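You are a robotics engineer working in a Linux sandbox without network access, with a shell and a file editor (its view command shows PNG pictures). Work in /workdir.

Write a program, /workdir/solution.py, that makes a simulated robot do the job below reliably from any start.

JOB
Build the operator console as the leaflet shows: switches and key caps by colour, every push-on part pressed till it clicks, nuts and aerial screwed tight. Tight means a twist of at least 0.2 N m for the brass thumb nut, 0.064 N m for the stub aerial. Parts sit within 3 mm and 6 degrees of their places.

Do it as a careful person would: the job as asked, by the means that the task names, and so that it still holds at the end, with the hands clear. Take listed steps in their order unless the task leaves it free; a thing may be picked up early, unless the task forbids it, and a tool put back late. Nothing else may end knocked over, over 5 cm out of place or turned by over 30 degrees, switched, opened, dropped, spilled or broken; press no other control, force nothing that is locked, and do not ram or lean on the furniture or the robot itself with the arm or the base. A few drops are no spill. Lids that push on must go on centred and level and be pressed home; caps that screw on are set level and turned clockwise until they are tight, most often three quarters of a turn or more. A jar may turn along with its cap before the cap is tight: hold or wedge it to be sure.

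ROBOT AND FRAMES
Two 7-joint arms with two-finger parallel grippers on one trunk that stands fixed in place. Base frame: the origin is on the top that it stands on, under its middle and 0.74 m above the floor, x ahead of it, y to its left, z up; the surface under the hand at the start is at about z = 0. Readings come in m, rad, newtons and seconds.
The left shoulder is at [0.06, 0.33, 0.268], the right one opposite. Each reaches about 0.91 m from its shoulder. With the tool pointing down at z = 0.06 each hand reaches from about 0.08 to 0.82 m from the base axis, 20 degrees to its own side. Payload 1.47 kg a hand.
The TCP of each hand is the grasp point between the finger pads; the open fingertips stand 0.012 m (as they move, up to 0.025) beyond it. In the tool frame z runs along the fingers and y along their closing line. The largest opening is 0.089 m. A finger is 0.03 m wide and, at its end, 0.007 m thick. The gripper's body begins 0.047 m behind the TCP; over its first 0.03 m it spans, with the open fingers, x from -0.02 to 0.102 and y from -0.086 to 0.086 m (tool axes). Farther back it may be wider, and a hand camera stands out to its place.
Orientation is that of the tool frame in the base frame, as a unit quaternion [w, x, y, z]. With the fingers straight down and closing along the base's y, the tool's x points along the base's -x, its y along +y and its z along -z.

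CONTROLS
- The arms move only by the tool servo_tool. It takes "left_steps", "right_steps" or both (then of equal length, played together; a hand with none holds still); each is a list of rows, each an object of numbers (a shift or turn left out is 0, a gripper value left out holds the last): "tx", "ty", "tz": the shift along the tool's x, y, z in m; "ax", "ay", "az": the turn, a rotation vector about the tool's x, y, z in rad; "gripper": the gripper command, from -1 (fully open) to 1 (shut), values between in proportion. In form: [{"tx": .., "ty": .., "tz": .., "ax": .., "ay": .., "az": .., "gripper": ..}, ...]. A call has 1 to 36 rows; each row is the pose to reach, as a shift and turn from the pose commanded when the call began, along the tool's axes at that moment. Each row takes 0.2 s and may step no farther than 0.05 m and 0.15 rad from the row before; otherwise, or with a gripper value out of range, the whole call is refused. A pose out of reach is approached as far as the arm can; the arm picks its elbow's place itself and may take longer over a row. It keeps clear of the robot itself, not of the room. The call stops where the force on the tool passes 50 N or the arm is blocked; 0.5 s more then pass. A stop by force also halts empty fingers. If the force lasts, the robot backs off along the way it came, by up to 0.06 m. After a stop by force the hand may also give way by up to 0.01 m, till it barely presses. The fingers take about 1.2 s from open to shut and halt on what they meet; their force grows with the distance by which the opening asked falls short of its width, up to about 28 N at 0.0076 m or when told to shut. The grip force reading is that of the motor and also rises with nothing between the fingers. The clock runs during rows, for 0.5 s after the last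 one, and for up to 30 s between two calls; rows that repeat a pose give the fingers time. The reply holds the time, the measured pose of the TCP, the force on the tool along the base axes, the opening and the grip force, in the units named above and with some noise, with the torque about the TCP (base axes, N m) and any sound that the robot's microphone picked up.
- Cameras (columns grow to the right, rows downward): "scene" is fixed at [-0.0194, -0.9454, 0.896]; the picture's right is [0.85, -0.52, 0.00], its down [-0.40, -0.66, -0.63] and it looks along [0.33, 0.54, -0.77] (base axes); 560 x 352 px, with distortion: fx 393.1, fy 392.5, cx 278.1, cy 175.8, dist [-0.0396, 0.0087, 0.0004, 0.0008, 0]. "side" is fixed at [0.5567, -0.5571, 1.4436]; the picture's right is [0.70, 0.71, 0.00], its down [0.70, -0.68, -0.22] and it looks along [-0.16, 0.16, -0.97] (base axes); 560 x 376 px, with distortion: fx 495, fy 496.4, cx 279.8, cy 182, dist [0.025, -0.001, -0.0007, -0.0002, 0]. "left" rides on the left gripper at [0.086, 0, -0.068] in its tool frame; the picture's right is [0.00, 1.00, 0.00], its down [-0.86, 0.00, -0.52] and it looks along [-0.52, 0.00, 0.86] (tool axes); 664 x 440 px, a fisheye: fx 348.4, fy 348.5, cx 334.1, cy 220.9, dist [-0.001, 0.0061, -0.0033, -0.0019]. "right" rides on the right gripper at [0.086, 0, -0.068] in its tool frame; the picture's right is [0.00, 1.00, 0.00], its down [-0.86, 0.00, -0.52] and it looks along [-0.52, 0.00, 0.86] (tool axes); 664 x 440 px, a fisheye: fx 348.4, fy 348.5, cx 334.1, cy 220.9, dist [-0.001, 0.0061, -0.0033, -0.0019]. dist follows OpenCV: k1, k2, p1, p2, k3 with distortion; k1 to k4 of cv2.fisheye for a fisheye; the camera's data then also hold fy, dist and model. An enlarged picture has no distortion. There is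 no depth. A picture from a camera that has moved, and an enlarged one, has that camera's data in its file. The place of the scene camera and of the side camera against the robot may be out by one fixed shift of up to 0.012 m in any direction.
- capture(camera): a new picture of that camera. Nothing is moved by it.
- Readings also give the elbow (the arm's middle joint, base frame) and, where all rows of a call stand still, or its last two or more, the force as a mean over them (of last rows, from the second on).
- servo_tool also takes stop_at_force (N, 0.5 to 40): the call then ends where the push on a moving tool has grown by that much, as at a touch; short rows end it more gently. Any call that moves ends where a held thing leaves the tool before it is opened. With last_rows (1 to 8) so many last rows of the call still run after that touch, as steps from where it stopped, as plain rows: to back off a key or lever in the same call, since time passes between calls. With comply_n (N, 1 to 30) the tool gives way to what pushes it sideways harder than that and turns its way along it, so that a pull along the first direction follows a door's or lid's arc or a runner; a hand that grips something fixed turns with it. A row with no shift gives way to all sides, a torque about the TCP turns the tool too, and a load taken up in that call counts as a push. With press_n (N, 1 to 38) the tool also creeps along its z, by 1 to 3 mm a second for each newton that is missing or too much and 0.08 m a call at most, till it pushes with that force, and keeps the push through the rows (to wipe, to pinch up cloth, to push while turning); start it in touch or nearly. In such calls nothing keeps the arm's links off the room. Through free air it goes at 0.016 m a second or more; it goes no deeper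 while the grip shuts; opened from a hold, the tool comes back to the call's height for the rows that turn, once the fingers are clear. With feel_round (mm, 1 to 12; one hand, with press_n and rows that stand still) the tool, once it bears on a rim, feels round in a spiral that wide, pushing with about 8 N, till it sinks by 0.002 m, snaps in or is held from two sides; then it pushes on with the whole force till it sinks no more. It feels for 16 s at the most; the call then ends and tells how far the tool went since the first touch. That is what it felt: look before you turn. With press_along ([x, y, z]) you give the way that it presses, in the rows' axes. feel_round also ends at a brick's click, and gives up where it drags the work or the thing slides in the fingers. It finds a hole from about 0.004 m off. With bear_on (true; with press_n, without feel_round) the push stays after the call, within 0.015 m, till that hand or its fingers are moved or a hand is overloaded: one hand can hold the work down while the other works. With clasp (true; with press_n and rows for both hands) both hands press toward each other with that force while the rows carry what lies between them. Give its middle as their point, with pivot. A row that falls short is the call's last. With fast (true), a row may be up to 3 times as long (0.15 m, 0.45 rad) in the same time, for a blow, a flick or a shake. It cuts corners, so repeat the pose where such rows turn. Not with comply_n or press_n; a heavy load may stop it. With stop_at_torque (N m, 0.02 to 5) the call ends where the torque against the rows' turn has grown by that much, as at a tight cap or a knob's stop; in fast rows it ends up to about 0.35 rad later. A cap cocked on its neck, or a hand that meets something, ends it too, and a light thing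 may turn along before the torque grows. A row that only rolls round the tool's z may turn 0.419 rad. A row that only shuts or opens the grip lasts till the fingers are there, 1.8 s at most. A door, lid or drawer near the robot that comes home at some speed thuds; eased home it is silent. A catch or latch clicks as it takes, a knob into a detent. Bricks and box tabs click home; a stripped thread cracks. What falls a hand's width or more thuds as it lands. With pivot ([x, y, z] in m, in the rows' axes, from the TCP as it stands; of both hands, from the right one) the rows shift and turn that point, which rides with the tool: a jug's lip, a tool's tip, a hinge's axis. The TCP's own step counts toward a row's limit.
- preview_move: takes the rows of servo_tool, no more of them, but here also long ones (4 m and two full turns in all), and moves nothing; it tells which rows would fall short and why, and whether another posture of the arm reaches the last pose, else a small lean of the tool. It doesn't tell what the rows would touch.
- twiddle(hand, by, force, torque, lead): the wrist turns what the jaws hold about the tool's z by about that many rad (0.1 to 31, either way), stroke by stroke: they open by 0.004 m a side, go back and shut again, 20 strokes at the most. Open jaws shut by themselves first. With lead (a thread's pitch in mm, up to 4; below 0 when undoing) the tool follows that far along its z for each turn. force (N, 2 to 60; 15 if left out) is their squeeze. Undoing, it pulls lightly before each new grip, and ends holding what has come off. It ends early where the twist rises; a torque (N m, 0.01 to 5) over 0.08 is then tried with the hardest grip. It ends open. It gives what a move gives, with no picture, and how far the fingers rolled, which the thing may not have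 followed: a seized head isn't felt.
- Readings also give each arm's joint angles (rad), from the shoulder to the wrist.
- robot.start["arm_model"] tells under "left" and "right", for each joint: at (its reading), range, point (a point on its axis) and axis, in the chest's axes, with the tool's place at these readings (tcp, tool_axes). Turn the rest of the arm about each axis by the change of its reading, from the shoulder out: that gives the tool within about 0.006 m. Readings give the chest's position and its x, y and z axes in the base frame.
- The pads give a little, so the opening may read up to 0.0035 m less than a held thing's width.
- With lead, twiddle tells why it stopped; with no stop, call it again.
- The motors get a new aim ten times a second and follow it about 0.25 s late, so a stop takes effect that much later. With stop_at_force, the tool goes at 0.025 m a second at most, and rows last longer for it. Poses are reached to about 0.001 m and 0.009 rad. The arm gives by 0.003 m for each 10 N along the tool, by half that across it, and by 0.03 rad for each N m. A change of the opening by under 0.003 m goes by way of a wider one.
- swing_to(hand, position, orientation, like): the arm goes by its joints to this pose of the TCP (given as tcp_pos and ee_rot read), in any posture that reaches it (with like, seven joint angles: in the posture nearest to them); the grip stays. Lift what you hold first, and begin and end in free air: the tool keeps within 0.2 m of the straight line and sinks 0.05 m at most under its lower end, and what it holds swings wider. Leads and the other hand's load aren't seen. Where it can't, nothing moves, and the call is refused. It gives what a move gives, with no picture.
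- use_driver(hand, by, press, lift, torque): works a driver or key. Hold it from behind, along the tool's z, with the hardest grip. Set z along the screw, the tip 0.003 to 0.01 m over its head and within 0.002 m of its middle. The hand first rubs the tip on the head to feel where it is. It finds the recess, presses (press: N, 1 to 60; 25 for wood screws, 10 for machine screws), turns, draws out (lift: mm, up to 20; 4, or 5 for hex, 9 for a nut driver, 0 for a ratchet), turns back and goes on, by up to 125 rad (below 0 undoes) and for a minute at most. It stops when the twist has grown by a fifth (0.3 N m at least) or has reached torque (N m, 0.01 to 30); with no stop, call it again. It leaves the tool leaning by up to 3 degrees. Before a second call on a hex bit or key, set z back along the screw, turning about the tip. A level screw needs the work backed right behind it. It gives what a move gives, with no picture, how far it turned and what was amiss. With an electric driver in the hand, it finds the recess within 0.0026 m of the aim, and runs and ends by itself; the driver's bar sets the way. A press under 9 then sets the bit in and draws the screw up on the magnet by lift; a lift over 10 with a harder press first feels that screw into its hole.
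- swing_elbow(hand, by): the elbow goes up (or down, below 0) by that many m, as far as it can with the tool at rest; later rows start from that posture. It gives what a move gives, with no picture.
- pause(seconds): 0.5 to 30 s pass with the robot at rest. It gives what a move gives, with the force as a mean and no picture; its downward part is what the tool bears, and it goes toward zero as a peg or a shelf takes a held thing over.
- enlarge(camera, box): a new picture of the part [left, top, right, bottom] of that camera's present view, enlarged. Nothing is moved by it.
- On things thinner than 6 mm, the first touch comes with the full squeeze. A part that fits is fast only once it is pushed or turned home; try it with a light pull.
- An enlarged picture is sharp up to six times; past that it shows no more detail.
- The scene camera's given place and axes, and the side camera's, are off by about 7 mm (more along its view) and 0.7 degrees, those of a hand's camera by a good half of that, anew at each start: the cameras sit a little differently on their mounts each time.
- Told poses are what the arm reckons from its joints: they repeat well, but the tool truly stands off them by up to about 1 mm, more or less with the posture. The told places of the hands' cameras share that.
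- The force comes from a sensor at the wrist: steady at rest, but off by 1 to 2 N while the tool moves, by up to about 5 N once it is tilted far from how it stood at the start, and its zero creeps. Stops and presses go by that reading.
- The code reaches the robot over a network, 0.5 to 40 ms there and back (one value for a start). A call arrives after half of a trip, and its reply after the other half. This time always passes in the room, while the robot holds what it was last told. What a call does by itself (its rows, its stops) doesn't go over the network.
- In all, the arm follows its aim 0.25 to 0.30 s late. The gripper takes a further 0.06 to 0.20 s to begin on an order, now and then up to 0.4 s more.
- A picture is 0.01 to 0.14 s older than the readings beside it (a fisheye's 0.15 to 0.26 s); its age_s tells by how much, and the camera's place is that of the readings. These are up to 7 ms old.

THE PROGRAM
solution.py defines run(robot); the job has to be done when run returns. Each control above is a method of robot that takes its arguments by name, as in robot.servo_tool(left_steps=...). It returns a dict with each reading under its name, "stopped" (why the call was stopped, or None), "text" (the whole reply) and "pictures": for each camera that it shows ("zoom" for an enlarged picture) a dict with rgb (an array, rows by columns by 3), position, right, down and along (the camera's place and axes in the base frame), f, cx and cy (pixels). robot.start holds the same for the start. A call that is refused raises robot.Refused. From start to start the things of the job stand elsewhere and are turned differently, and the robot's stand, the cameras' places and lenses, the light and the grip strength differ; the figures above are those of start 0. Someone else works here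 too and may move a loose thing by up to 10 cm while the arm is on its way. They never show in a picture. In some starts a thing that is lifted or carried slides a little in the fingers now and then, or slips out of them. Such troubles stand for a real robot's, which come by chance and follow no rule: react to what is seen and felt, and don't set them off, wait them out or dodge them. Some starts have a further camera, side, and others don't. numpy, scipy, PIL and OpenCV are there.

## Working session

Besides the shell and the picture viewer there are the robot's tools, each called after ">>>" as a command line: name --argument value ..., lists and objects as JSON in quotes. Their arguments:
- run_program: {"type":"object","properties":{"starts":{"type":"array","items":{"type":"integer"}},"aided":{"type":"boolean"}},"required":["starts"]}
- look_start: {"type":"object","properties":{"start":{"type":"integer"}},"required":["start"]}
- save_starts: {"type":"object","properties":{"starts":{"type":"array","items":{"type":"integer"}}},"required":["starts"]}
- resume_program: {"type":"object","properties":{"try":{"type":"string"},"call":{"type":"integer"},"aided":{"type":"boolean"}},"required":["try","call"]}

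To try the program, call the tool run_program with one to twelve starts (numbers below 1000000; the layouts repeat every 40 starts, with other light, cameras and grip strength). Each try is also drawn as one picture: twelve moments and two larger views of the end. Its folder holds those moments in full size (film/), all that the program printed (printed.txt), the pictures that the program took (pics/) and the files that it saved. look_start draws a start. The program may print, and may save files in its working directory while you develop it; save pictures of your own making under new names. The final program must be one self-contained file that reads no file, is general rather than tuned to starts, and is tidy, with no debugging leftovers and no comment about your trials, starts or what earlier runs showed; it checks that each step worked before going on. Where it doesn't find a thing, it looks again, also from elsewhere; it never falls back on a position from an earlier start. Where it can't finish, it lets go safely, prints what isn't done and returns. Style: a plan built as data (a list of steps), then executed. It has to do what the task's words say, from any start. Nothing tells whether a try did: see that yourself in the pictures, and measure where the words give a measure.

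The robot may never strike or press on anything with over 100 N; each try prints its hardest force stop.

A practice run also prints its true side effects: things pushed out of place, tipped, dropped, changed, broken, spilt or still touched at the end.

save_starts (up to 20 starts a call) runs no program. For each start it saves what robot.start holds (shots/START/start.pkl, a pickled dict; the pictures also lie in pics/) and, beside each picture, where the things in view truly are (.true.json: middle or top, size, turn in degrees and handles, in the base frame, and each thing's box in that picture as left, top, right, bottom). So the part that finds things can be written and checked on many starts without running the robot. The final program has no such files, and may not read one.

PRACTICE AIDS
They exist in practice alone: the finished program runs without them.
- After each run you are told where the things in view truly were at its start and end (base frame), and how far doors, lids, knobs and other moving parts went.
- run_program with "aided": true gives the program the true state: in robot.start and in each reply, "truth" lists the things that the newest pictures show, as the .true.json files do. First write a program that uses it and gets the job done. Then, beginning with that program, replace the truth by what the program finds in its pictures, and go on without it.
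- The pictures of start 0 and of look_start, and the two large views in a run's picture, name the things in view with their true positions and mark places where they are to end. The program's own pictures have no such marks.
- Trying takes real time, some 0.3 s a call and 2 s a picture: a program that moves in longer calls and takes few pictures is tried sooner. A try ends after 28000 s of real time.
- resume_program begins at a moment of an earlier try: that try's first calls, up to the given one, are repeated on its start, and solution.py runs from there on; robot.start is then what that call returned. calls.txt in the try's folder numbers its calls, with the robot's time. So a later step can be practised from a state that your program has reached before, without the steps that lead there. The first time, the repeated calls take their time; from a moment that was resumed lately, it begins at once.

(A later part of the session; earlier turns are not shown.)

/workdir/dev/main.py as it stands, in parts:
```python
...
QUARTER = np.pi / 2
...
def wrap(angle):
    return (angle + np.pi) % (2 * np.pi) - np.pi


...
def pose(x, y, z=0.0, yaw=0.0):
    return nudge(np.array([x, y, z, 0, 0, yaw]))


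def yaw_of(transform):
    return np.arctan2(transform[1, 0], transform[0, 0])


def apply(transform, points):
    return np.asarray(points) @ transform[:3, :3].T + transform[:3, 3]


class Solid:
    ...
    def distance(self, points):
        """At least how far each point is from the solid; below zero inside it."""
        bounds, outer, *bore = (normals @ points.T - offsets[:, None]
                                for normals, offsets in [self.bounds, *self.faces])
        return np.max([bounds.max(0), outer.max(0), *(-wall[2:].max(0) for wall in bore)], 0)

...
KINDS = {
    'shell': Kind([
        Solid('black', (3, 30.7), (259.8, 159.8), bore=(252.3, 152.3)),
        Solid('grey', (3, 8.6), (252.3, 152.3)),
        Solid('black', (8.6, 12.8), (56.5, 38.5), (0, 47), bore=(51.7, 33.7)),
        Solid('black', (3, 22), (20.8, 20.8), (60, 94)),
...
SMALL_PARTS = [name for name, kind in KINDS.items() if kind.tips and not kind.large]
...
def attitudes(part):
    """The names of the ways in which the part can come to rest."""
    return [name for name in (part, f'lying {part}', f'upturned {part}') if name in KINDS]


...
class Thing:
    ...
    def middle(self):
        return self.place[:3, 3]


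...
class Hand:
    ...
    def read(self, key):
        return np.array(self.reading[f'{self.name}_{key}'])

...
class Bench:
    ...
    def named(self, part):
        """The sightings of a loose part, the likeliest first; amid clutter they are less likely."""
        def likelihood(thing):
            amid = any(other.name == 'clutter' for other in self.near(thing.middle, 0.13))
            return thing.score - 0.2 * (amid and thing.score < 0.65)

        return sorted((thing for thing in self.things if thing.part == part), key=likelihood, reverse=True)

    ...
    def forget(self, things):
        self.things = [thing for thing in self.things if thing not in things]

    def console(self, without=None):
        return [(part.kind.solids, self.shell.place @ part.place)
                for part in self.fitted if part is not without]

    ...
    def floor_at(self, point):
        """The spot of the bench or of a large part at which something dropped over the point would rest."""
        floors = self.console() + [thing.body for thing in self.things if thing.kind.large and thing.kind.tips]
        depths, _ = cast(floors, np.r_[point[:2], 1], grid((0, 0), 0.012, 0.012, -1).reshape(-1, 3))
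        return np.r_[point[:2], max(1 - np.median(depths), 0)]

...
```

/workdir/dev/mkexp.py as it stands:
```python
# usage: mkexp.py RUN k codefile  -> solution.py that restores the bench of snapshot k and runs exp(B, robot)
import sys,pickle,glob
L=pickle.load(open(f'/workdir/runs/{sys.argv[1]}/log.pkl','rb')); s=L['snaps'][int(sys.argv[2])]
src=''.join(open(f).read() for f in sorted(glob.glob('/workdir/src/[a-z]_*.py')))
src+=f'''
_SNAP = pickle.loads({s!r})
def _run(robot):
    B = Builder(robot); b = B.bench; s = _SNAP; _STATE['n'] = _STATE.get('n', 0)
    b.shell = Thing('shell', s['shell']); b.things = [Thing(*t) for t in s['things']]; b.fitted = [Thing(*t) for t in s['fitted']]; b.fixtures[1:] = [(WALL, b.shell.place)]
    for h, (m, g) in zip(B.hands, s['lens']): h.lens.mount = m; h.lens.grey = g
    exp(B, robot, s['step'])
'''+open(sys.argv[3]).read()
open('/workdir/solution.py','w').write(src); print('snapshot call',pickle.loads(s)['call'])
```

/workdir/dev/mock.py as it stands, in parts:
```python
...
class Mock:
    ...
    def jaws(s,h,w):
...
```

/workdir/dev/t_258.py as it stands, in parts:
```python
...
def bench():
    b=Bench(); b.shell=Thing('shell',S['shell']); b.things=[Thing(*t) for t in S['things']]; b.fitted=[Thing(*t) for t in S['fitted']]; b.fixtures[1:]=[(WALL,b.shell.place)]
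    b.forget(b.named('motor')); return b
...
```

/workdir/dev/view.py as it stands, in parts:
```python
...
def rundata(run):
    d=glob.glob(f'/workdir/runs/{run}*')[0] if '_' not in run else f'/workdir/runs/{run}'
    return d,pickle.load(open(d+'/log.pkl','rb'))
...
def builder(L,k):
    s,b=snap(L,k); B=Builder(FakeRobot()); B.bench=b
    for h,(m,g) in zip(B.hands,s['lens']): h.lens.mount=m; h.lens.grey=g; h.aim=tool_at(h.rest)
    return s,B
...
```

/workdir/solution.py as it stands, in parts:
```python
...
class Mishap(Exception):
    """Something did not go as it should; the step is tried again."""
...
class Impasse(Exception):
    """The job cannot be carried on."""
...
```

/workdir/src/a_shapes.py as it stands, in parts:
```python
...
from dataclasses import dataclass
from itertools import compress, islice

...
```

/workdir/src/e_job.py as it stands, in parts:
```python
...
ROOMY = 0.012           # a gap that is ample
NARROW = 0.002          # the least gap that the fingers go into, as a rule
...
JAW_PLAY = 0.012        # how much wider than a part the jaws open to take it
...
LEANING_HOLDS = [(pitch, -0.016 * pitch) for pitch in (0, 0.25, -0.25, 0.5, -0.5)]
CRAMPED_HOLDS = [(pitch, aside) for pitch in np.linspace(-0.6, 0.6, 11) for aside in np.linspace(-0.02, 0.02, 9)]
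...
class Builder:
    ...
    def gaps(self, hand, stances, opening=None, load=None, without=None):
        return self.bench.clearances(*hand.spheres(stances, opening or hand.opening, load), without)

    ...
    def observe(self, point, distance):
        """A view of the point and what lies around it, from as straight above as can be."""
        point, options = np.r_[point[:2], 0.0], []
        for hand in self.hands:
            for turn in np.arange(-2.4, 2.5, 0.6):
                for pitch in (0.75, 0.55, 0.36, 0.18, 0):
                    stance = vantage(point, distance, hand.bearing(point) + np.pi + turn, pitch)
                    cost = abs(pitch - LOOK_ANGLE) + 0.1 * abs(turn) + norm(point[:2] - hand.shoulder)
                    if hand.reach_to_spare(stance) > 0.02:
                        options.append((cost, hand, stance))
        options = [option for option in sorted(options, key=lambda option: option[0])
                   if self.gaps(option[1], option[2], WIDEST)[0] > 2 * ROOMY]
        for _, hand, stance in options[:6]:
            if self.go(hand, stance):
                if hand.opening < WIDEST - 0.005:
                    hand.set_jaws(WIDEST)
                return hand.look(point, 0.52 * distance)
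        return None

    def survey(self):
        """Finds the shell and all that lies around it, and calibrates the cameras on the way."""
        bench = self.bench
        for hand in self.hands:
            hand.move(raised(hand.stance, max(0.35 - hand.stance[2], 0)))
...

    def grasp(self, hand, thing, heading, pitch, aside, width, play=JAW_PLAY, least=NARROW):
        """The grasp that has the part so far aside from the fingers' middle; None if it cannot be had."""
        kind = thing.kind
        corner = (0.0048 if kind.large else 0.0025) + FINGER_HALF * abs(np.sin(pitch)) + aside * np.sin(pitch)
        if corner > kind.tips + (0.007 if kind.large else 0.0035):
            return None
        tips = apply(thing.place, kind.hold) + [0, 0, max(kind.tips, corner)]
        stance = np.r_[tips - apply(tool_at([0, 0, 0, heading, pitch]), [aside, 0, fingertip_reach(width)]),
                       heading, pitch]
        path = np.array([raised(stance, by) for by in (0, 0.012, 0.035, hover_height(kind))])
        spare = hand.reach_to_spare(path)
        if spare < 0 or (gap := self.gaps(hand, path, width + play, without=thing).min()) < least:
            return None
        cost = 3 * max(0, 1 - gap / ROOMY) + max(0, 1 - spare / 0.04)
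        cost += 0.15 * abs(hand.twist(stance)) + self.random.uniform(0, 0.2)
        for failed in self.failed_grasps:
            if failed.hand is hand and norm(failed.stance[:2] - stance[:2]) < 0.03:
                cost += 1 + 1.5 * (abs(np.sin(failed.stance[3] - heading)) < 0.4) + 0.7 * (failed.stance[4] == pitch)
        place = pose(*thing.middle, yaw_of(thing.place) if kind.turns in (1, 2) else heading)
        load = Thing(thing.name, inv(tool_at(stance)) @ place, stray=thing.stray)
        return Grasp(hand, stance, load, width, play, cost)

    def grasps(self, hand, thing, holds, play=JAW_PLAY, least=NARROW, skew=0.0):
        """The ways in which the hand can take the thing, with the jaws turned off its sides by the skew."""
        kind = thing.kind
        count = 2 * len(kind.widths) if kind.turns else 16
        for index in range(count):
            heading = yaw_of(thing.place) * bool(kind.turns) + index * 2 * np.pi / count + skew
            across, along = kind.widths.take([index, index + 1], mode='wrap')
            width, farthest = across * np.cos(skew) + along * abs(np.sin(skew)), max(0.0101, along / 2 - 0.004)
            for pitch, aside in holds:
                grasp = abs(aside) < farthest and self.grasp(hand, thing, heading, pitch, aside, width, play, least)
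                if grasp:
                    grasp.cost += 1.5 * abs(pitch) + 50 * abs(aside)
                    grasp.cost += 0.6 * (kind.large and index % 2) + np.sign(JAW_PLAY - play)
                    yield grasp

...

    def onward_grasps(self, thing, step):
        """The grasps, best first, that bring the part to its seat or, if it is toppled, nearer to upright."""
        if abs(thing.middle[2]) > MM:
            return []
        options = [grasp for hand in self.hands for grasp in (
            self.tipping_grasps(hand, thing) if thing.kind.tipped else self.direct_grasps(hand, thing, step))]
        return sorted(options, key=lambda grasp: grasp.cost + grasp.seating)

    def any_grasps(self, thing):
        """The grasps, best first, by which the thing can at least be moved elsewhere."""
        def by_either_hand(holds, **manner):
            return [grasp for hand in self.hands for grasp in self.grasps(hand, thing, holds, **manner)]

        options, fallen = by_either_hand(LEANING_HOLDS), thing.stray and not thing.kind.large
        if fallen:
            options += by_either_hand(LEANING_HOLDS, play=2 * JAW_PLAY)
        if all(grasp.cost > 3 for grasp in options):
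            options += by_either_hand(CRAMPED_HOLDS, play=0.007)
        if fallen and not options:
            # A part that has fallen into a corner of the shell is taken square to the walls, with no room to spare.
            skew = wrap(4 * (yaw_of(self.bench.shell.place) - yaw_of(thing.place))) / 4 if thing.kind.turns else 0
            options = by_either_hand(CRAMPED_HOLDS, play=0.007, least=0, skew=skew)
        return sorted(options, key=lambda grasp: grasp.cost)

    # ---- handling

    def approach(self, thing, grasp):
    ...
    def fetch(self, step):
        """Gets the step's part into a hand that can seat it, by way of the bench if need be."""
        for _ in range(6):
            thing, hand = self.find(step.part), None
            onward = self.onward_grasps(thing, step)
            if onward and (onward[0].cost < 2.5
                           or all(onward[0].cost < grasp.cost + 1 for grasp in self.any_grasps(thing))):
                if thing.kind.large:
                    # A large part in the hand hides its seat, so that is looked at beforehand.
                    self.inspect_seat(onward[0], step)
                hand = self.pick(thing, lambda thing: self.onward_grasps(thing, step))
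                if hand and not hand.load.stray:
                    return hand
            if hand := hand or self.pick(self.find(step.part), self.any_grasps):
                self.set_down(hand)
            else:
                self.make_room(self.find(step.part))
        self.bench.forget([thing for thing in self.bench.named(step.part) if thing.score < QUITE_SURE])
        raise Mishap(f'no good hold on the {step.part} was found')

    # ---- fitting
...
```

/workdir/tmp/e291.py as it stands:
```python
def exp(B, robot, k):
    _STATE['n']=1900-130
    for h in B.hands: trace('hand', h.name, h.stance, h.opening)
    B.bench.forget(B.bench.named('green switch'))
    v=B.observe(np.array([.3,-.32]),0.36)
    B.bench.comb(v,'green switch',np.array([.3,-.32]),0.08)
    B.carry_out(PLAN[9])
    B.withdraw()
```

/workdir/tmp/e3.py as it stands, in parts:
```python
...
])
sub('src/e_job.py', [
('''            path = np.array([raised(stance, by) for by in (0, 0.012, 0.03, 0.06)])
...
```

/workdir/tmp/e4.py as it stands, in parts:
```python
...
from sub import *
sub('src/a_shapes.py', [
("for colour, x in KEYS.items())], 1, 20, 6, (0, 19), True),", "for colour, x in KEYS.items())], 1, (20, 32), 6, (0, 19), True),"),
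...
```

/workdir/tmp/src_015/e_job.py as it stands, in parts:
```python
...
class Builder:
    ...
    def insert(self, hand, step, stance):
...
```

View /workdir/tmp/view.png

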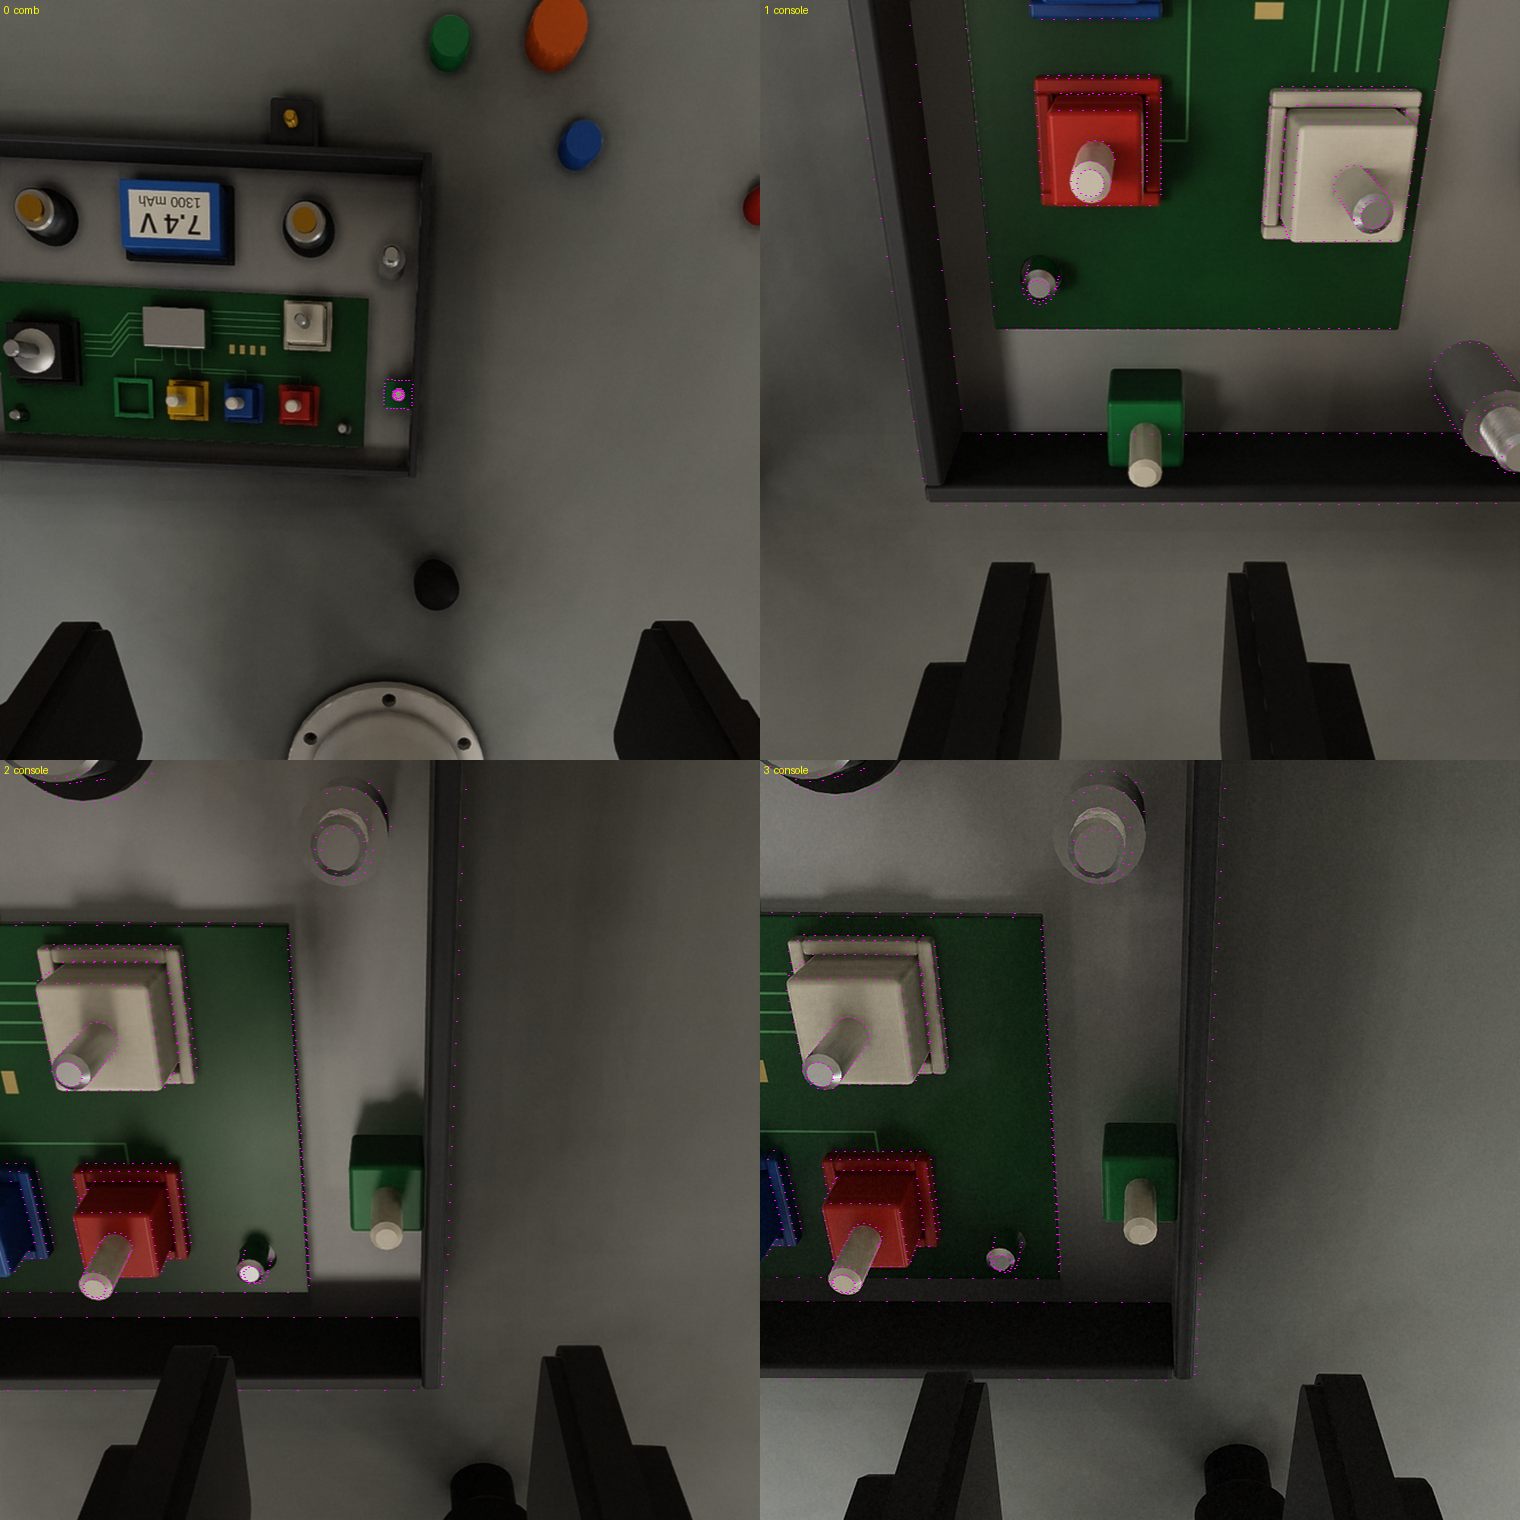

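```bash
cd /workdir; python3 - <<'E'
import sys
sys.path.insert(0,'dev'); from sub import sub,cut
sub('src/e_job.py',[
("def grasp(self, hand, thing, heading, pitch, aside, width, play=JAW_PLAY, least=NARROW):",
 "def grasp(self, hand, thing, heading, pitch, aside, width, play=JAW_PLAY, least=NARROW, higher=0.0):"),
("[0, 0, max(kind.tips, corner)]","[0, 0, max(kind.tips, corner) + higher]"),
("""            return None
        cost = 3 * max(0, 1 - gap / ROOMY)""","""            return None
        # A wall that a fallen part lies against must not come between the jaws.
        if thing.stray and any(self.gaps(hand, stance, opening, without=thing)[0] < -0.0005
                               for opening in (width, width + play / 2)):
            return None
        cost = 3 * max(0, 1 - gap / ROOMY)"""),
("""    def onward_grasps(self, thing, step):
""","""    def top_grasps(self, hand, thing):
        \"\"\"The grasps of a standing part by its top, which may stand out above what hems it in.\"\"\"
        kind = thing.kind
        height = kind.size[2] - 0.006
        for turn in np.arange(4) * QUARTER:
            width = np.ptp(kind.points[kind.points[:, 2] > height] @ [-np.sin(turn), np.cos(turn), 0])
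            heading = yaw_of(thing.place) + turn
            if grasp := self.grasp(hand, thing, heading, 0, 0, width, 2 * JAW_PLAY, 0.001, height - kind.tips):
                grasp.cost += 0.5
                yield grasp

    def onward_grasps(self, thing, step):
"""),
("""            options += by_either_hand(LEANING_HOLDS, play=2 * JAW_PLAY)
""","""            options += by_either_hand(LEANING_HOLDS, play=2 * JAW_PLAY)
        if fallen and not thing.kind.tipped:
            options += [grasp for hand in self.hands for grasp in self.top_grasps(hand, thing)]
"""),
])
E
cat > dev/t_291.py <<'E'
from view import *
import time
d,L=rundata('047_start291'); s,B=builder(L,0)
w=L['views'][2]['world']; B.bench.shell.place=w[0]; B.bench.things=[Thing(*t) for t in w[1]]
t=B.bench.named('green switch')[0]; print(t.name,t.middle,t.stray)
t0=time.time(); G=B.any_grasps(t); print(time.time()-t0,len(G))
for g in G[:10]: print(g.hand.name,g.stance,round(g.width,4),g.play,round(g.cost,2))
for n in SMALL_PARTS:
    k=KINDS[n]; h=k.size[2]-.006; print(n,round(h,4),np.ptp(k.points[k.points[:,2]>h],axis=0)[:2],end='; ')
E
cd dev; python3 t_291.py
```

```text
green switch [ 0.2982 -0.3276  0.0086] True
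0.2625696659088135 6
right [ 0.2982 -0.3276  0.0581  3.139   0.    ] 0.0059 0.024 2.89
right [ 0.2982 -0.3276  0.0581  4.7098  0.    ] 0.006 0.024 3.09
right [ 0.2982 -0.3276  0.0581  1.5682  0.    ] 0.006 0.024 3.21
left [ 0.2982 -0.3276  0.0581  1.5682  0.    ] 0.006 0.024 3.91
left [ 0.2982 -0.3276  0.0581 -0.0026  0.    ] 0.0059 0.024 3.97
left [ 0.2982 -0.3276  0.0581  3.139   0.    ] 0.0059 0.024 4.05
motor 0.0151 [0.0198 0.0198]; battery 0.0133 [0.0312 0.0496]; encoder 0.0269 [0.006  0.0059]; joystick 0.0297 [0.0079 0.0079]; nut 0.0101 [0.025 0.025]; knob 0.0103 [0.028 0.028]; grip 0.0291 [0.025 0.025]; aerial 0.0434 [0.0142 0.0142]; red switch 0.0248 [0.006  0.0059]; blue switch 0.0248 [0.006  0.0059]; yellow switch 0.0248 [0.006  0.0059]; green switch 0.0248 [0.006  0.0059]; red cap 0.007 [0.02 0.02]; blue cap 0.007 [0.02 0.02]; yellow cap 0.007 [0.02 0.02]; green cap 0.007 [0.02 0.02]; 
```

```bash
cd /workdir; sed -i 's/1900-130/1900-90/' tmp/e291.py; python3 dev/mkexp.py 045_start291 9 tmp/e291.py; python3 -m py_compile solution.py
```

```text
snapshot call 446
```

>>> resume_program --try "044_start291" --call 555

```text
start 291: the program ran to its end; ended at 867 s after 61 calls; force stops 0; side effects: none; picture: runs/048_start291/film.png
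truly, at the start (base frame, m): battery pack middle [0.396, 0.19, 0.01], turned -135.0 degrees; circuit board middle [0.181, -0.531, 0.009], turned -104.0 degrees; face plate middle [0.24, 0.081, 0.009], turned 86.0 degrees; rumble motor middle [0.586, -0.038, 0.011], turned 59.0 degrees; brass thumb nut middle [0.432, 0.092, 0.008], turned -101.0 degrees; rumble motor middle [0.482, -0.095, 0.011], turned 133.0 degrees; brass thumb nut middle [0.398, 0.004, 0.008], turned -101.0 degrees; joystick module middle [0.585, 0.095, 0.018], turned 16.0 degrees; joystick grip middle [0.193, -0.354, 0.019], turned -55.0 degrees; encoder module middle [0.444, -0.61, 0.017], turned 143.0 degrees; speed knob middle [0.48, -0.4, 0.008], turned 74.0 degrees; green key switch middle [0.324, -0.462, 0.016], turned 178.0 degrees; green key cap middle [0.474, -0.347, 0.007], turned 113.0 degrees; yellow key switch middle [0.259, -0.398, 0.016], turned 8.0 degrees; yellow key cap middle [0.437, -0.67, 0.007], turned -53.0 degrees; blue key switch middle [0.366, -0.636, 0.016], turned -130.0 degrees
truly, at the end (base frame, m): battery pack middle [0.382, -0.21, 0.018], turned 90.0 degrees; circuit board middle [0.309, -0.21, 0.019], turned -90.0 degrees; face plate middle [0.24, 0.081, 0.009], turned 86.0 degrees; rumble motor middle [0.382, -0.278, 0.019], turned -31.0 degrees; brass thumb nut middle [0.432, 0.092, 0.008], turned -101.0 degrees; rumble motor middle [0.383, -0.142, 0.019], turned 178.0 degrees; brass thumb nut middle [0.398, 0.004, 0.008], turned -101.0 degrees; joystick module middle [0.314, -0.138, 0.031], turned 0.0 degrees; joystick grip middle [0.193, -0.354, 0.019], turned -55.0 degrees; encoder module middle [0.333, -0.278, 0.03], turned 180.0 degrees; speed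 knob middle [0.48, -0.4, 0.008], turned 74.0 degrees; green key switch middle [0.291, -0.184, 0.029], turned -1.0 degrees; green key cap middle [0.474, -0.347, 0.007], turned 113.0 degrees; yellow key switch middle [0.291, -0.214, 0.029], turned 90.0 degrees; yellow key cap middle [0.437, -0.67, 0.007], turned -53.0 degrees; blue key switch middle [0.291, -0.244, 0.029], turned 0.0 degrees
```

```bash
cd /workdir; d=$(ls -d runs/048*); echo $d; grep -v "] elbow" $d/log.txt | cut -c1-200 | head -40
```

```text
runs/048_start291
[0/3] hand right [0.242, -0.797, 0.358, 1.943, -0.003] 0.0224
[0/3] hand left [0.242, 0.796, 0.362, -1.941, 0.006] 0.0216
[792/8] observe [0.3, -0.32] v0
[792/17] comb green switch(0.298,-0.327,z9,-0;0.61) green switch(0.298,-0.327,z9,-0;0.61) lying green switch(0.290,-0.328,z9,0;0.44) lying green switch(0.290,-0.328,z9,0;0.44) lying green switch(0.290
[792/17] ===== green switch call 1817
[805/25] console 0.80 [-5.2, -0.7, 0.0]mm [0, 0, 2]mrad v1
[805/25] measured green switch(0.298,-0.328,z9,-0;0.68) moved [-0.2, -0.1] v1
[815/31] shut 0.006 0.005909 0.024 [0.298, -0.328, 0.058, 3.135, 0.0] 2.97 0.002831
[817/32] picked right w 0.006 gf 27.10 [0.3, -0.33, 0.11, 3.13, 0.0] q [-0.2, -0.7, 0.3, 3.0, 0.2, 0.9, -0.1]
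[826/39] set down green switch(0.300,-0.390,180;1.00)
[829/42] measured green switch(0.300,-0.390,-0;0.81) moved [-0.1, -0.4] v2
[836/46] shut 0.0152 0.015 0.012 [0.3, -0.39, 0.031, 3.141, 0.0] 0.17 0.01598
[837/48] held 0.41 [0.572, 0.336, 0.739] v3
[839/49] picked right w 0.0152 gf 27.60 [0.3, -0.39, 0.1, -3.14, -0.0] q [-0.3, -0.6, 0.1, 3.0, 0.1, 0.8, -0.3]
[844/55] held 0.54 [-0.145, -0.229, 0.698] v4
[844/55] whole 0.72 [0.5, 0.7, 0.0]mm [0, 0, -1]mrad
[844/55] deck 0.82 [-0.1, -0.0, 0.0]mm [0, 0, 0]mrad
[844/55] guide 0.82 [0.0, 0.0, 0.0]mm [0, 0, 0]mrad v4
[844/55] held 0.67 [-0.613, -0.198, 2.668] v4
[850/61] over 5.50 [0.8, 0.2] F [0, 0, 1]
[852/62] touch -0.10 [-0.1, -0.1] F [0, 0, 0] ['heard: snap']
[858/67] whole 0.80 [-0.4, 0.2, 0.0]mm [0, 0, 1]mrad
[858/67] deck 0.81 [-0.1, -0.0, 0.0]mm [0, 0, 0]mrad
[858/67] guide 0.81 [0.0, -0.0, 0.0]mm [0, 0, 0]mrad v5
[858/67] after 0.89 [-0.1, 0.0, 0.3]mm [0, 0, -1]mrad v5
[867/72] end
```

```bash
cd /workdir; grep -h "] over" runs/045_*/log.txt | sed 's/.*over //; s/ F.*//' | tr '\n' ';' ; echo; cat > dev/t_cov.py <<'E'
from view import *
import time
d,L=rundata('045_start291'); rng=np.random.default_rng(int(sys.argv[1]))
for k,part in eval(sys.argv[2]):
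    s,B=builder(L,k); b=B.bench; b.things=[t for t in b.things if t.kind.large]; res=[]; t0=time.time()
    while len(res)<24 and time.time()-t0<45:
        name=rng.choice(attitudes(part)[:2],p=[.3,.7]); p=apply(b.shell.place,[rng.uniform(-.125,.125),rng.uniform(-.075,.075),0])
        t=Thing(str(name),pose(*b.floor_at(p),rng.uniform(0,6.28)),1,True)
        pts=apply(t.place,t.kind.points); pts=pts[pts[:,2]>t.middle[2]+.001]
        if min(so.distance(apply(inv(pl),pts)).min() for sol,pl in b.console() for so in sol)<0: continue
        b.things.append(t); G=B.any_grasps(t); b.forget([t])
        res.append((t,G))
    print(k,part,len(res),'none:',[(t.name[:5],*(np.round(apply(inv(b.shell.place),t.middle)*1000).astype(int).tolist()),int(np.degrees(yaw_of(inv(b.shell.place)@t.place)))) for t,G in res if not G],flush=True)
E
cd dev; (python3 t_cov.py 1 "[(1,'motor'),(2,'battery'),(5,'joystick')]" > ../tmp/c1.txt 2>&1 &  python3 t_cov.py 2 "[(9,'green switch'),(7,'blue switch'),(16,'green cap')]" > ../tmp/c2.txt 2>&1; wait); cat ../tmp/c1.txt ../tmp/c2.txt
```

```text
7.20 [0.5, 0.4];7.70 [0.2, -0.0];6.90 [0.9, 0.2];13.20 [-0.0, 0.1];7.00 [-0.6, 0.0];6.30 [0.2, 0.2];5.70 [0.4, -0.4];6.40 [-0.1, -0.0];6.10 [0.0, 0.5];6.20 [-0.1, -0.1];20.70 [-0.1, -0.2];10.70 [-0.4, 0.3];11.70 [0.2, -0.1];8.80 [0.3, -0.0];8.90 [0.2, -0.1];8.40 [0.2, 0.0];9.30 [-0.1, -0.0];11.60 [0.2, 0.2];13.00 [-0.2, -0.1];8.40 [0.1, 0.2];8.30 [0.2, -0.1];7.80 [0.4, -0.9];6.60 [-0.1, -0.2];13.40 [-0.2, 1.0];5.70 [-0.0, -0.1];6.30 [0.1, -0.1];5.90 [-0.3, 0.3];6.20 [0.4, -0.5];6.70 [0.0, 0.2];6.00 [-0.3, 0.5];20.90 [0.4, -0.3];10.90 [-0.6, -0.6];11.40 [0.3, -0.1];8.20 [-0.2, -0.5];9.10 [0.1, 0.3];8.80 [-0.1, -0.0];8.80 [0.0, 0.2];11.90 [0.2, 0.3];11.70 [0.7, 0.7];8.60 [-0.2, 0.1];
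1 motor 24 none: [('lying', 113, -53, 9, 71), ('lying', 105, 49, 9, 48), ('lying', -109, 49, 9, 149)]
2 battery 24 none: [('batte', -81, -46, 9, -76), ('lying', -93, 46, 9, 29)]
5 joystick 24 none: []
9 green switch 24 none: [('lying', 42, -12, 13, -41), ('lying', 46, -16, 13, 157), ('lying', -114, 57, 9, -68), ('lying', -35, 30, 9, 121), ('lying', -92, 47, 9, 60)]
7 blue switch 24 none: [('lying', 87, 24, 9, 170), ('lying', -39, 31, 9, 106), ('lying', -97, 48, 9, -46), ('lying', 45, 25, 9, 148), ('lying', 86, -53, 13, -64)]
16 green cap 24 none: []
```

```bash
cd /workdir; python3 - <<'E'
import sys
sys.path.insert(0,'dev'); from sub import sub,cut
s=open('src/e_job.py').read()
a=s.index("        if fallen and not options:\n"); b=s.index("        return sorted(options, key=lambda grasp: grasp.cost)\n\n    # ---- handling")
s=s[:a]+'''        if fallen and not options:
            # A part that has fallen into a nook is taken with no room to spare: square to the walls, or aslant.
            square = wrap(4 * (yaw_of(self.bench.shell.place) - yaw_of(thing.place))) / 4
            skews = (0, square, 0.35, -0.35, 0.7, -0.7) if thing.kind.turns else (0, 0.2)
            for higher in (0, 0.003):
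                for skew in skews:
                    options = options or by_either_hand(CRAMPED_HOLDS, skew, play=0.005, least=0, higher=higher)
'''+s[b:]
open('src/e_job.py','w').write(s)
sub('src/e_job.py',[
("""        def by_either_hand(holds, **manner):
            return [grasp for hand in self.hands for grasp in self.grasps(hand, thing, holds, **manner)]
""","""        def by_either_hand(holds, skew=0.0, **manner):
            return [grasp for hand in self.hands for grasp in self.grasps(hand, thing, holds, skew, **manner)]
"""),
("def grasps(self, hand, thing, holds, play=JAW_PLAY, least=NARROW, skew=0.0):","def grasps(self, hand, thing, holds, skew=0.0, play=JAW_PLAY, **manner):"),
("self.grasp(hand, thing, heading, pitch, aside, width, play, least)\n","self.grasp(hand, thing, heading, pitch, aside, width, play, **manner)\n"),
])
E
sed -i 's/time.time()-t0<45/time.time()-t0<100/; s/print(k,part,len(res),/print(k,part,len(res),round(time.time()-t0),/' dev/t_cov.py
cd dev; (python3 t_cov.py 1 "[(1,'motor'),(2,'battery')]" > ../tmp/c1.txt 2>&1 &  python3 t_cov.py 2 "[(9,'green switch'),(7,'blue switch')]" > ../tmp/c2.txt 2>&1; wait); cat ../tmp/c1.txt ../tmp/c2.txt
```

```text
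1 motor 24 35 none: [('lying', 113, -53, 9, 71), ('lying', 105, 49, 9, 48), ('lying', -109, 49, 9, 149)]
2 battery 24 20 none: []
9 green switch 24 48 none: [('lying', -114, 57, 9, -68)]
7 blue switch 24 38 none: [('lying', -97, 48, 9, -46)]
```

```bash
cd /workdir; python3 - <<'E'
import sys
sys.path.insert(0,'dev'); from sub import sub,cut
sub('src/e_job.py',[
("""        if corner > kind.tips + (0.007 if kind.large else 0.0035):
            return None
        tips = apply(thing.place, kind.hold) + [0, 0, max(kind.tips, corner) + higher]
""","""        height = max(kind.tips, corner) + higher
        if corner > kind.tips + (0.007 if kind.large else 0.0035) or (higher and height > kind.size[2] - 0.004):
            return None
        tips = apply(thing.place, kind.hold) + [0, 0, height]
"""),
("for higher in (0, 0.003):","for higher in (0, 0.003, 0.006):"),
])
E
cd dev; (python3 t_cov.py 1 "[(1,'motor')]" > ../tmp/c1.txt 2>&1 &  python3 t_cov.py 2 "[(9,'green switch')]" > ../tmp/c2.txt 2>&1; wait); cat ../tmp/c1.txt ../tmp/c2.txt; cd ..; grep -n -A32 "def any_grasps" src/e_job.py; grep -n -A14 "def make_room" src/e_job.py
```

```text
1 motor 24 33 none: [('lying', -109, 49, 9, 149)]
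9 green switch 24 44 none: [('lying', -114, 57, 9, -68)]
442:    def any_grasps(self, thing):
443-        """The grasps, best first, by which the thing can at least be moved elsewhere."""
444-        def by_either_hand(holds, skew=0.0, **manner):
445-            return [grasp for hand in self.hands for grasp in self.grasps(hand, thing, holds, skew, **manner)]
446-
447-        options, fallen = by_either_hand(LEANING_HOLDS), thing.stray and not thing.kind.large
448-        if fallen:
449-            options += by_either_hand(LEANING_HOLDS, play=2 * JAW_PLAY)
450-        if fallen and not thing.kind.tipped:
451-            options += [grasp for hand in self.hands for grasp in self.top_grasps(hand, thing)]
452-        if all(grasp.cost > 3 for grasp in options):
453-            options += by_either_hand(CRAMPED_HOLDS, play=0.007)
454-        if fallen and not options:
455-            # A part that has fallen into a nook is taken with no room to spare: square to the walls, or aslant.
456-            square = wrap(4 * (yaw_of(self.bench.shell.place) - yaw_of(thing.place))) / 4
457-            skews = (0, square, 0.35, -0.35, 0.7, -0.7) if thing.kind.turns else (0, 0.2)
458-            for higher in (0, 0.003, 0.006):
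459-                for skew in skews:
460-                    options = options or by_either_hand(CRAMPED_HOLDS, skew, play=0.005, least=0, higher=higher)
461-        return sorted(options, key=lambda grasp: grasp.cost)
462-
463-    # ---- handling
464-
465-    def approach(self, thing, grasp):
466-        """Goes over the thing, if the grasp can be reached from there."""
467-        hand = grasp.hand
468-        self.rise(hand)
469-        hand.set_jaws(grasp.width + grasp.play)
470-        return self.go(hand, raised(grasp.stance, hover_height(thing.kind)), then=[grasp.stance])
471-
472-    def pick(self, thing, choices):
473-        """Takes the thing by the best of the grasps that choices gives for it; returns the hand."""
474-        for _ in range(6):
564:    def make_room(self, thing):
565-        """Moves the nearest other part away from the thing."""
566-        near = [other for other in self.bench.near(thing.middle, 0.09) if other is not thing and other.kind.tips]
567-        for other in sorted(near, key=lambda other: norm(other.middle - thing.middle)):
568-            if hand := self.pick(other, self.any_grasps):
569-                self.set_down(hand)
570-                return
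571-        view = self.observe(thing.middle, 0.24)
572-        if view and not thing.kind.large:
573-            self.bench.review(view, thing.middle, 0.12)
574-
575-    def fetch(self, step):
576-        """Gets the step's part into a hand that can seat it, by way of the bench if need be."""
577-        for _ in range(6):
578-            thing, hand = self.find(step.part), None
```

```bash
cd /workdir; grep -l "no good hold" runs/0[34]*/printed.txt; python3 - <<'E'
import sys
sys.path.insert(0,'dev'); from sub import sub,cut
s=open('src/e_job.py').read()
a=s.index("        if fallen and not options:\n"); b=s.index("        return sorted(options, key=lambda grasp: grasp.cost)\n\n    # ---- handling")
s=s[:a]+'''        # A part that has fallen into a nook is taken with no room to spare: square to the walls, or aslant.
        square = wrap(4 * (yaw_of(self.bench.shell.place) - yaw_of(thing.place))) / 4
        skews = (0, square, 0.35, -0.35, 0.7, -0.7) if thing.kind.turns else (0, 0.2)
        for higher, skew in product((0, 0.003, 0.006), skews):
            if fallen and all(grasp.cost > 7.5 for grasp in options):
                options += by_either_hand(CRAMPED_HOLDS, skew, play=0.005, least=0, higher=higher)
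'''+s[b:]
open('src/e_job.py','w').write(s)
sub('src/a_shapes.py',[("from itertools import compress, islice","from itertools import compress, islice, product")])
sub('src/e_job.py',[
("""        raise Mishap(f'no good hold on the {step.part} was found')
""","""        if any(thing.stray and not self.any_grasps(thing) for thing in self.bench.named(step.part)):
            raise Impasse(f'the {step.part} has fallen where the fingers cannot get at it')
        raise Mishap(f'no good hold on the {step.part} was found')
""")])
E
cd dev; python3 t_291.py | head -4; python3 t_cov.py 3 "[(8,'yellow switch')]"; cd ..; dev/final.sh;  python3 tmp/unused.py solution.py; diff tmp/final_044.py solution.py
```

```text
runs/031_start88/printed.txt
runs/031_start93/printed.txt
runs/038_start258/printed.txt
green switch [ 0.2982 -0.3276  0.0086] True
0.283937931060791 6
right [ 0.2982 -0.3276  0.0581  3.139   0.    ] 0.0059 0.024 2.89
right [ 0.2982 -0.3276  0.0581  4.7098  0.    ] 0.006 0.024 3.09
8 yellow switch 24 46 none: [('lying', 41, -25, 13, 161), ('lying', 111, -57, 9, 69)]
clean 1940
only once __post_init__
only once run
12c12
< from itertools import compress, islice
---
> from itertools import compress, islice, product
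1067a1068,1074
>     def follow_console(self, view, point):
>         """Corrects the console's pose, which groping for a fallen part may shift, by a view of a point close to it."""
>         if norm((point - self.shell.middle)[:2]) < 0.16:
>             place, agreed = align([view], self.console(), level(0.01, 0.05), 0.014, 0.002)
>             if agreed > 0.45:
>                 self.shell.place = place
> 
1196c1203
< ATTEMPTS = 12           # for each step
---
> ATTEMPTS = 16           # for each step
1437a1445,1446
>             if thing.stray:
>                 bench.follow_console(view, thing.middle)
1482c1491
<     def grasp(self, hand, thing, heading, pitch, aside, width, play=JAW_PLAY, least=NARROW):
---
>     def grasp(self, hand, thing, heading, pitch, aside, width, play=JAW_PLAY, least=NARROW, higher=0.0):
1486c1495,1496
<         if corner > kind.tips + (0.007 if kind.large else 0.0035):
---
>         height = max(kind.tips, corner) + higher
>         if corner > kind.tips + (0.007 if kind.large else 0.0035) or (higher and height > kind.size[2] - 0.004):
1488c1498
<         tips = apply(thing.place, kind.hold) + [0, 0, max(kind.tips, corner)]
---
>         tips = apply(thing.place, kind.hold) + [0, 0, height]
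1494a1505,1508
>         # A wall that a fallen part lies against must not come between the jaws.
>         if thing.stray and any(self.gaps(hand, stance, opening, without=thing)[0] < -0.0005
>                                for opening in (width, width + play / 2)):
>             return None
1504c1518
<     def grasps(self, hand, thing, holds, play=JAW_PLAY, least=NARROW, skew=0.0):
---
>     def grasps(self, hand, thing, holds, skew=0.0, play=JAW_PLAY, **manner):
1513c1527
<                 grasp = abs(aside) < farthest and self.grasp(hand, thing, heading, pitch, aside, width, play, least)
---
>                 grasp = abs(aside) < farthest and self.grasp(hand, thing, heading, pitch, aside, width, play, **manner)
1516c1530
<                     grasp.cost += 0.6 * (kind.large and index % 2) + (play < JAW_PLAY)
---
>                     grasp.cost += 0.6 * (kind.large and index % 2) + np.sign(JAW_PLAY - play)
1556a1571,1581
>     def top_grasps(self, hand, thing):
>         """The grasps of a standing part by its top, which may stand out above what hems it in."""
>         kind = thing.kind
>         height = kind.size[2] - 0.006
>         for turn in np.arange(4) * QUARTER:
>             width = np.ptp(kind.points[kind.points[:, 2] > height] @ [-np.sin(turn), np.cos(turn), 0])
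>             heading = yaw_of(thing.place) + turn
>             if grasp := self.grasp(hand, thing, heading, 0, 0, width, 2 * JAW_PLAY, 0.001, height - kind.tips):
>                 grasp.cost += 0.5
>                 yield grasp
> 
1567,1568c1592,1593
<         def by_either_hand(holds, **manner):
<             return [grasp for hand in self.hands for grasp in self.grasps(hand, thing, holds, **manner)]
---
>         def by_either_hand(holds, skew=0.0, **manner):
>             return [grasp for hand in self.hands for grasp in self.grasps(hand, thing, holds, skew, **manner)]
1570c1595,1599
<         options = by_either_hand(LEANING_HOLDS)
---
>         options, fallen = by_either_hand(LEANING_HOLDS), thing.stray and not thing.kind.large
>         if fallen:
>             options += by_either_hand(LEANING_HOLDS, play=2 * JAW_PLAY)
>         if fallen and not thing.kind.tipped:
>             options += [grasp for hand in self.hands for grasp in self.top_grasps(hand, thing)]
1573,1576c1602,1607
<         if not options and thing.stray and not thing.kind.large:
<             # A part that has fallen into a corner of the shell is taken square to the walls, with no room to spare.
<             skew = wrap(4 * (yaw_of(self.bench.shell.place) - yaw_of(thing.place))) / 4 if thing.kind.turns else 0
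<             options = by_either_hand(CRAMPED_HOLDS, play=0.007, least=0, skew=skew)
---
>         # A part that has fallen into a nook is taken with no room to spare: square to the walls, or aslant.
>         square = wrap(4 * (yaw_of(self.bench.shell.place) - yaw_of(thing.place))) / 4
>         skews = (0, square, 0.35, -0.35, 0.7, -0.7) if thing.kind.turns else (0, 0.2)
>         for higher, skew in product((0, 0.003, 0.006), skews):
>             if fallen and all(grasp.cost > 7.5 for grasp in options):
>                 options += by_either_hand(CRAMPED_HOLDS, skew, play=0.005, least=0, higher=higher)
1606c1637,1639
<         hand, load = grasp.hand, grasp.load
---
>         hand, load, kind = grasp.hand, grasp.load, thing.kind
>         # A fallen part may lean or be hemmed in; if it is only to be put down elsewhere, any hold on it will do.
>         anyhow = load.stray and load.name == thing.name and not kind.large
1608c1641
<         hand.settle(raised(grasp.stance, 0.055 - thing.kind.tips))
---
>         hand.settle(raised(grasp.stance, 0.055 - kind.tips))
1611c1644,1646
<             raise Mishap(f'the fingers met something beside the {thing.name}')
---
>             if not anyhow or hand.tool[2, 3] - grasp.stance[2] > kind.size[2] - kind.tips - 0.004:
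>                 raise Mishap(f'the fingers met something beside the {thing.name}')
>             hand.follow([raised(hand.stance, 0.002)])
1613c1648,1651
<         if not 0.72 * min(grasp.width, thing.kind.widths.max()) < hand.opening < grasp.width + 0.0025:
---
>         held = 0.72 * min(grasp.width, kind.widths.max()) < hand.opening < grasp.width + 0.0025
>         if anyhow and not held and hand.opening > 0.003:
>             held = self.gaps(hand, hand.stance, hand.opening - 0.004, without=thing)[0] > -0.001
>         if not held:
1622c1660
<             view = hand.look(thing.middle + [0, 0, thing.kind.size[2] / 2], 0.16 if thing.kind.large else 0.05)
---
>             view = hand.look(thing.middle + [0, 0, kind.size[2] / 2], 0.16 if kind.large else 0.05)
1699a1738,1739
>         if any(thing.stray and not self.any_grasps(thing) for thing in self.bench.named(step.part)):
>             raise Impasse(f'the {step.part} has fallen where the fingers cannot get at it')
1731a1772,1779
>     def suspect_twin(self, step):
>         """Takes a blocked seat to hold a like part that has fallen onto it, if one is still loose."""
>         fitted = sum(part.name == step.part for part in self.bench.fitted)
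>         if sum(other.part == step.part for other in PLAN) > fitted + 1:
>             twin = Thing(step.part, self.bench.shell.place @ step.place @ pose(0, 0, step.travel / 2), stray=True)
>             self.bench.things.append(twin)
>             self.unconfirmed.append(twin)
> 
1734,1735c1782,1786
<         hand.clicked = False
<         hand.settle(raised(stance, step.travel + 0.0025))
---
>         hand.clicked, over = False, raised(stance, step.travel + 0.0025)
>         if not hand.follow([raised(over, 0.001)], 0.005, stop_at_force=6):
>             self.suspect_twin(step)
>             raise Mishap(f'something is in the way of the {step.part}')
>         hand.settle(over)
```

```bash
cd /workdir; for r in 031_start88 031_start93; do uniq -c runs/$r/printed.txt | cut -c1-150; done; cp solution.py tmp/final_049.py; grep -nE "trace|say\(|open\(|truth|pickle" solution.py
```

```text
      1 motor: no good hold on the motor was found
      1 joystick: the fingers did not close on the joystick
      1 joystick: the joystick is no longer where it was
      1 aerial: the aerial has slid in the fingers
      1 The console is built.
      1 motor: the motor is no longer where it was
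      2 motor: no good hold on the motor was found
      1 motor: the motor is no longer where it was
      3 motor: no good hold on the motor was found
      1 motor: the motor is no longer where it was
      3 motor: no good hold on the motor was found
      1 motor: the fingers did not close on the upturned motor
      1 Stopped: the motor could not be fitted. Not fitted: motor, battery, board, encoder, joystick, red switch, blue switch, yellow switch, green sw
```

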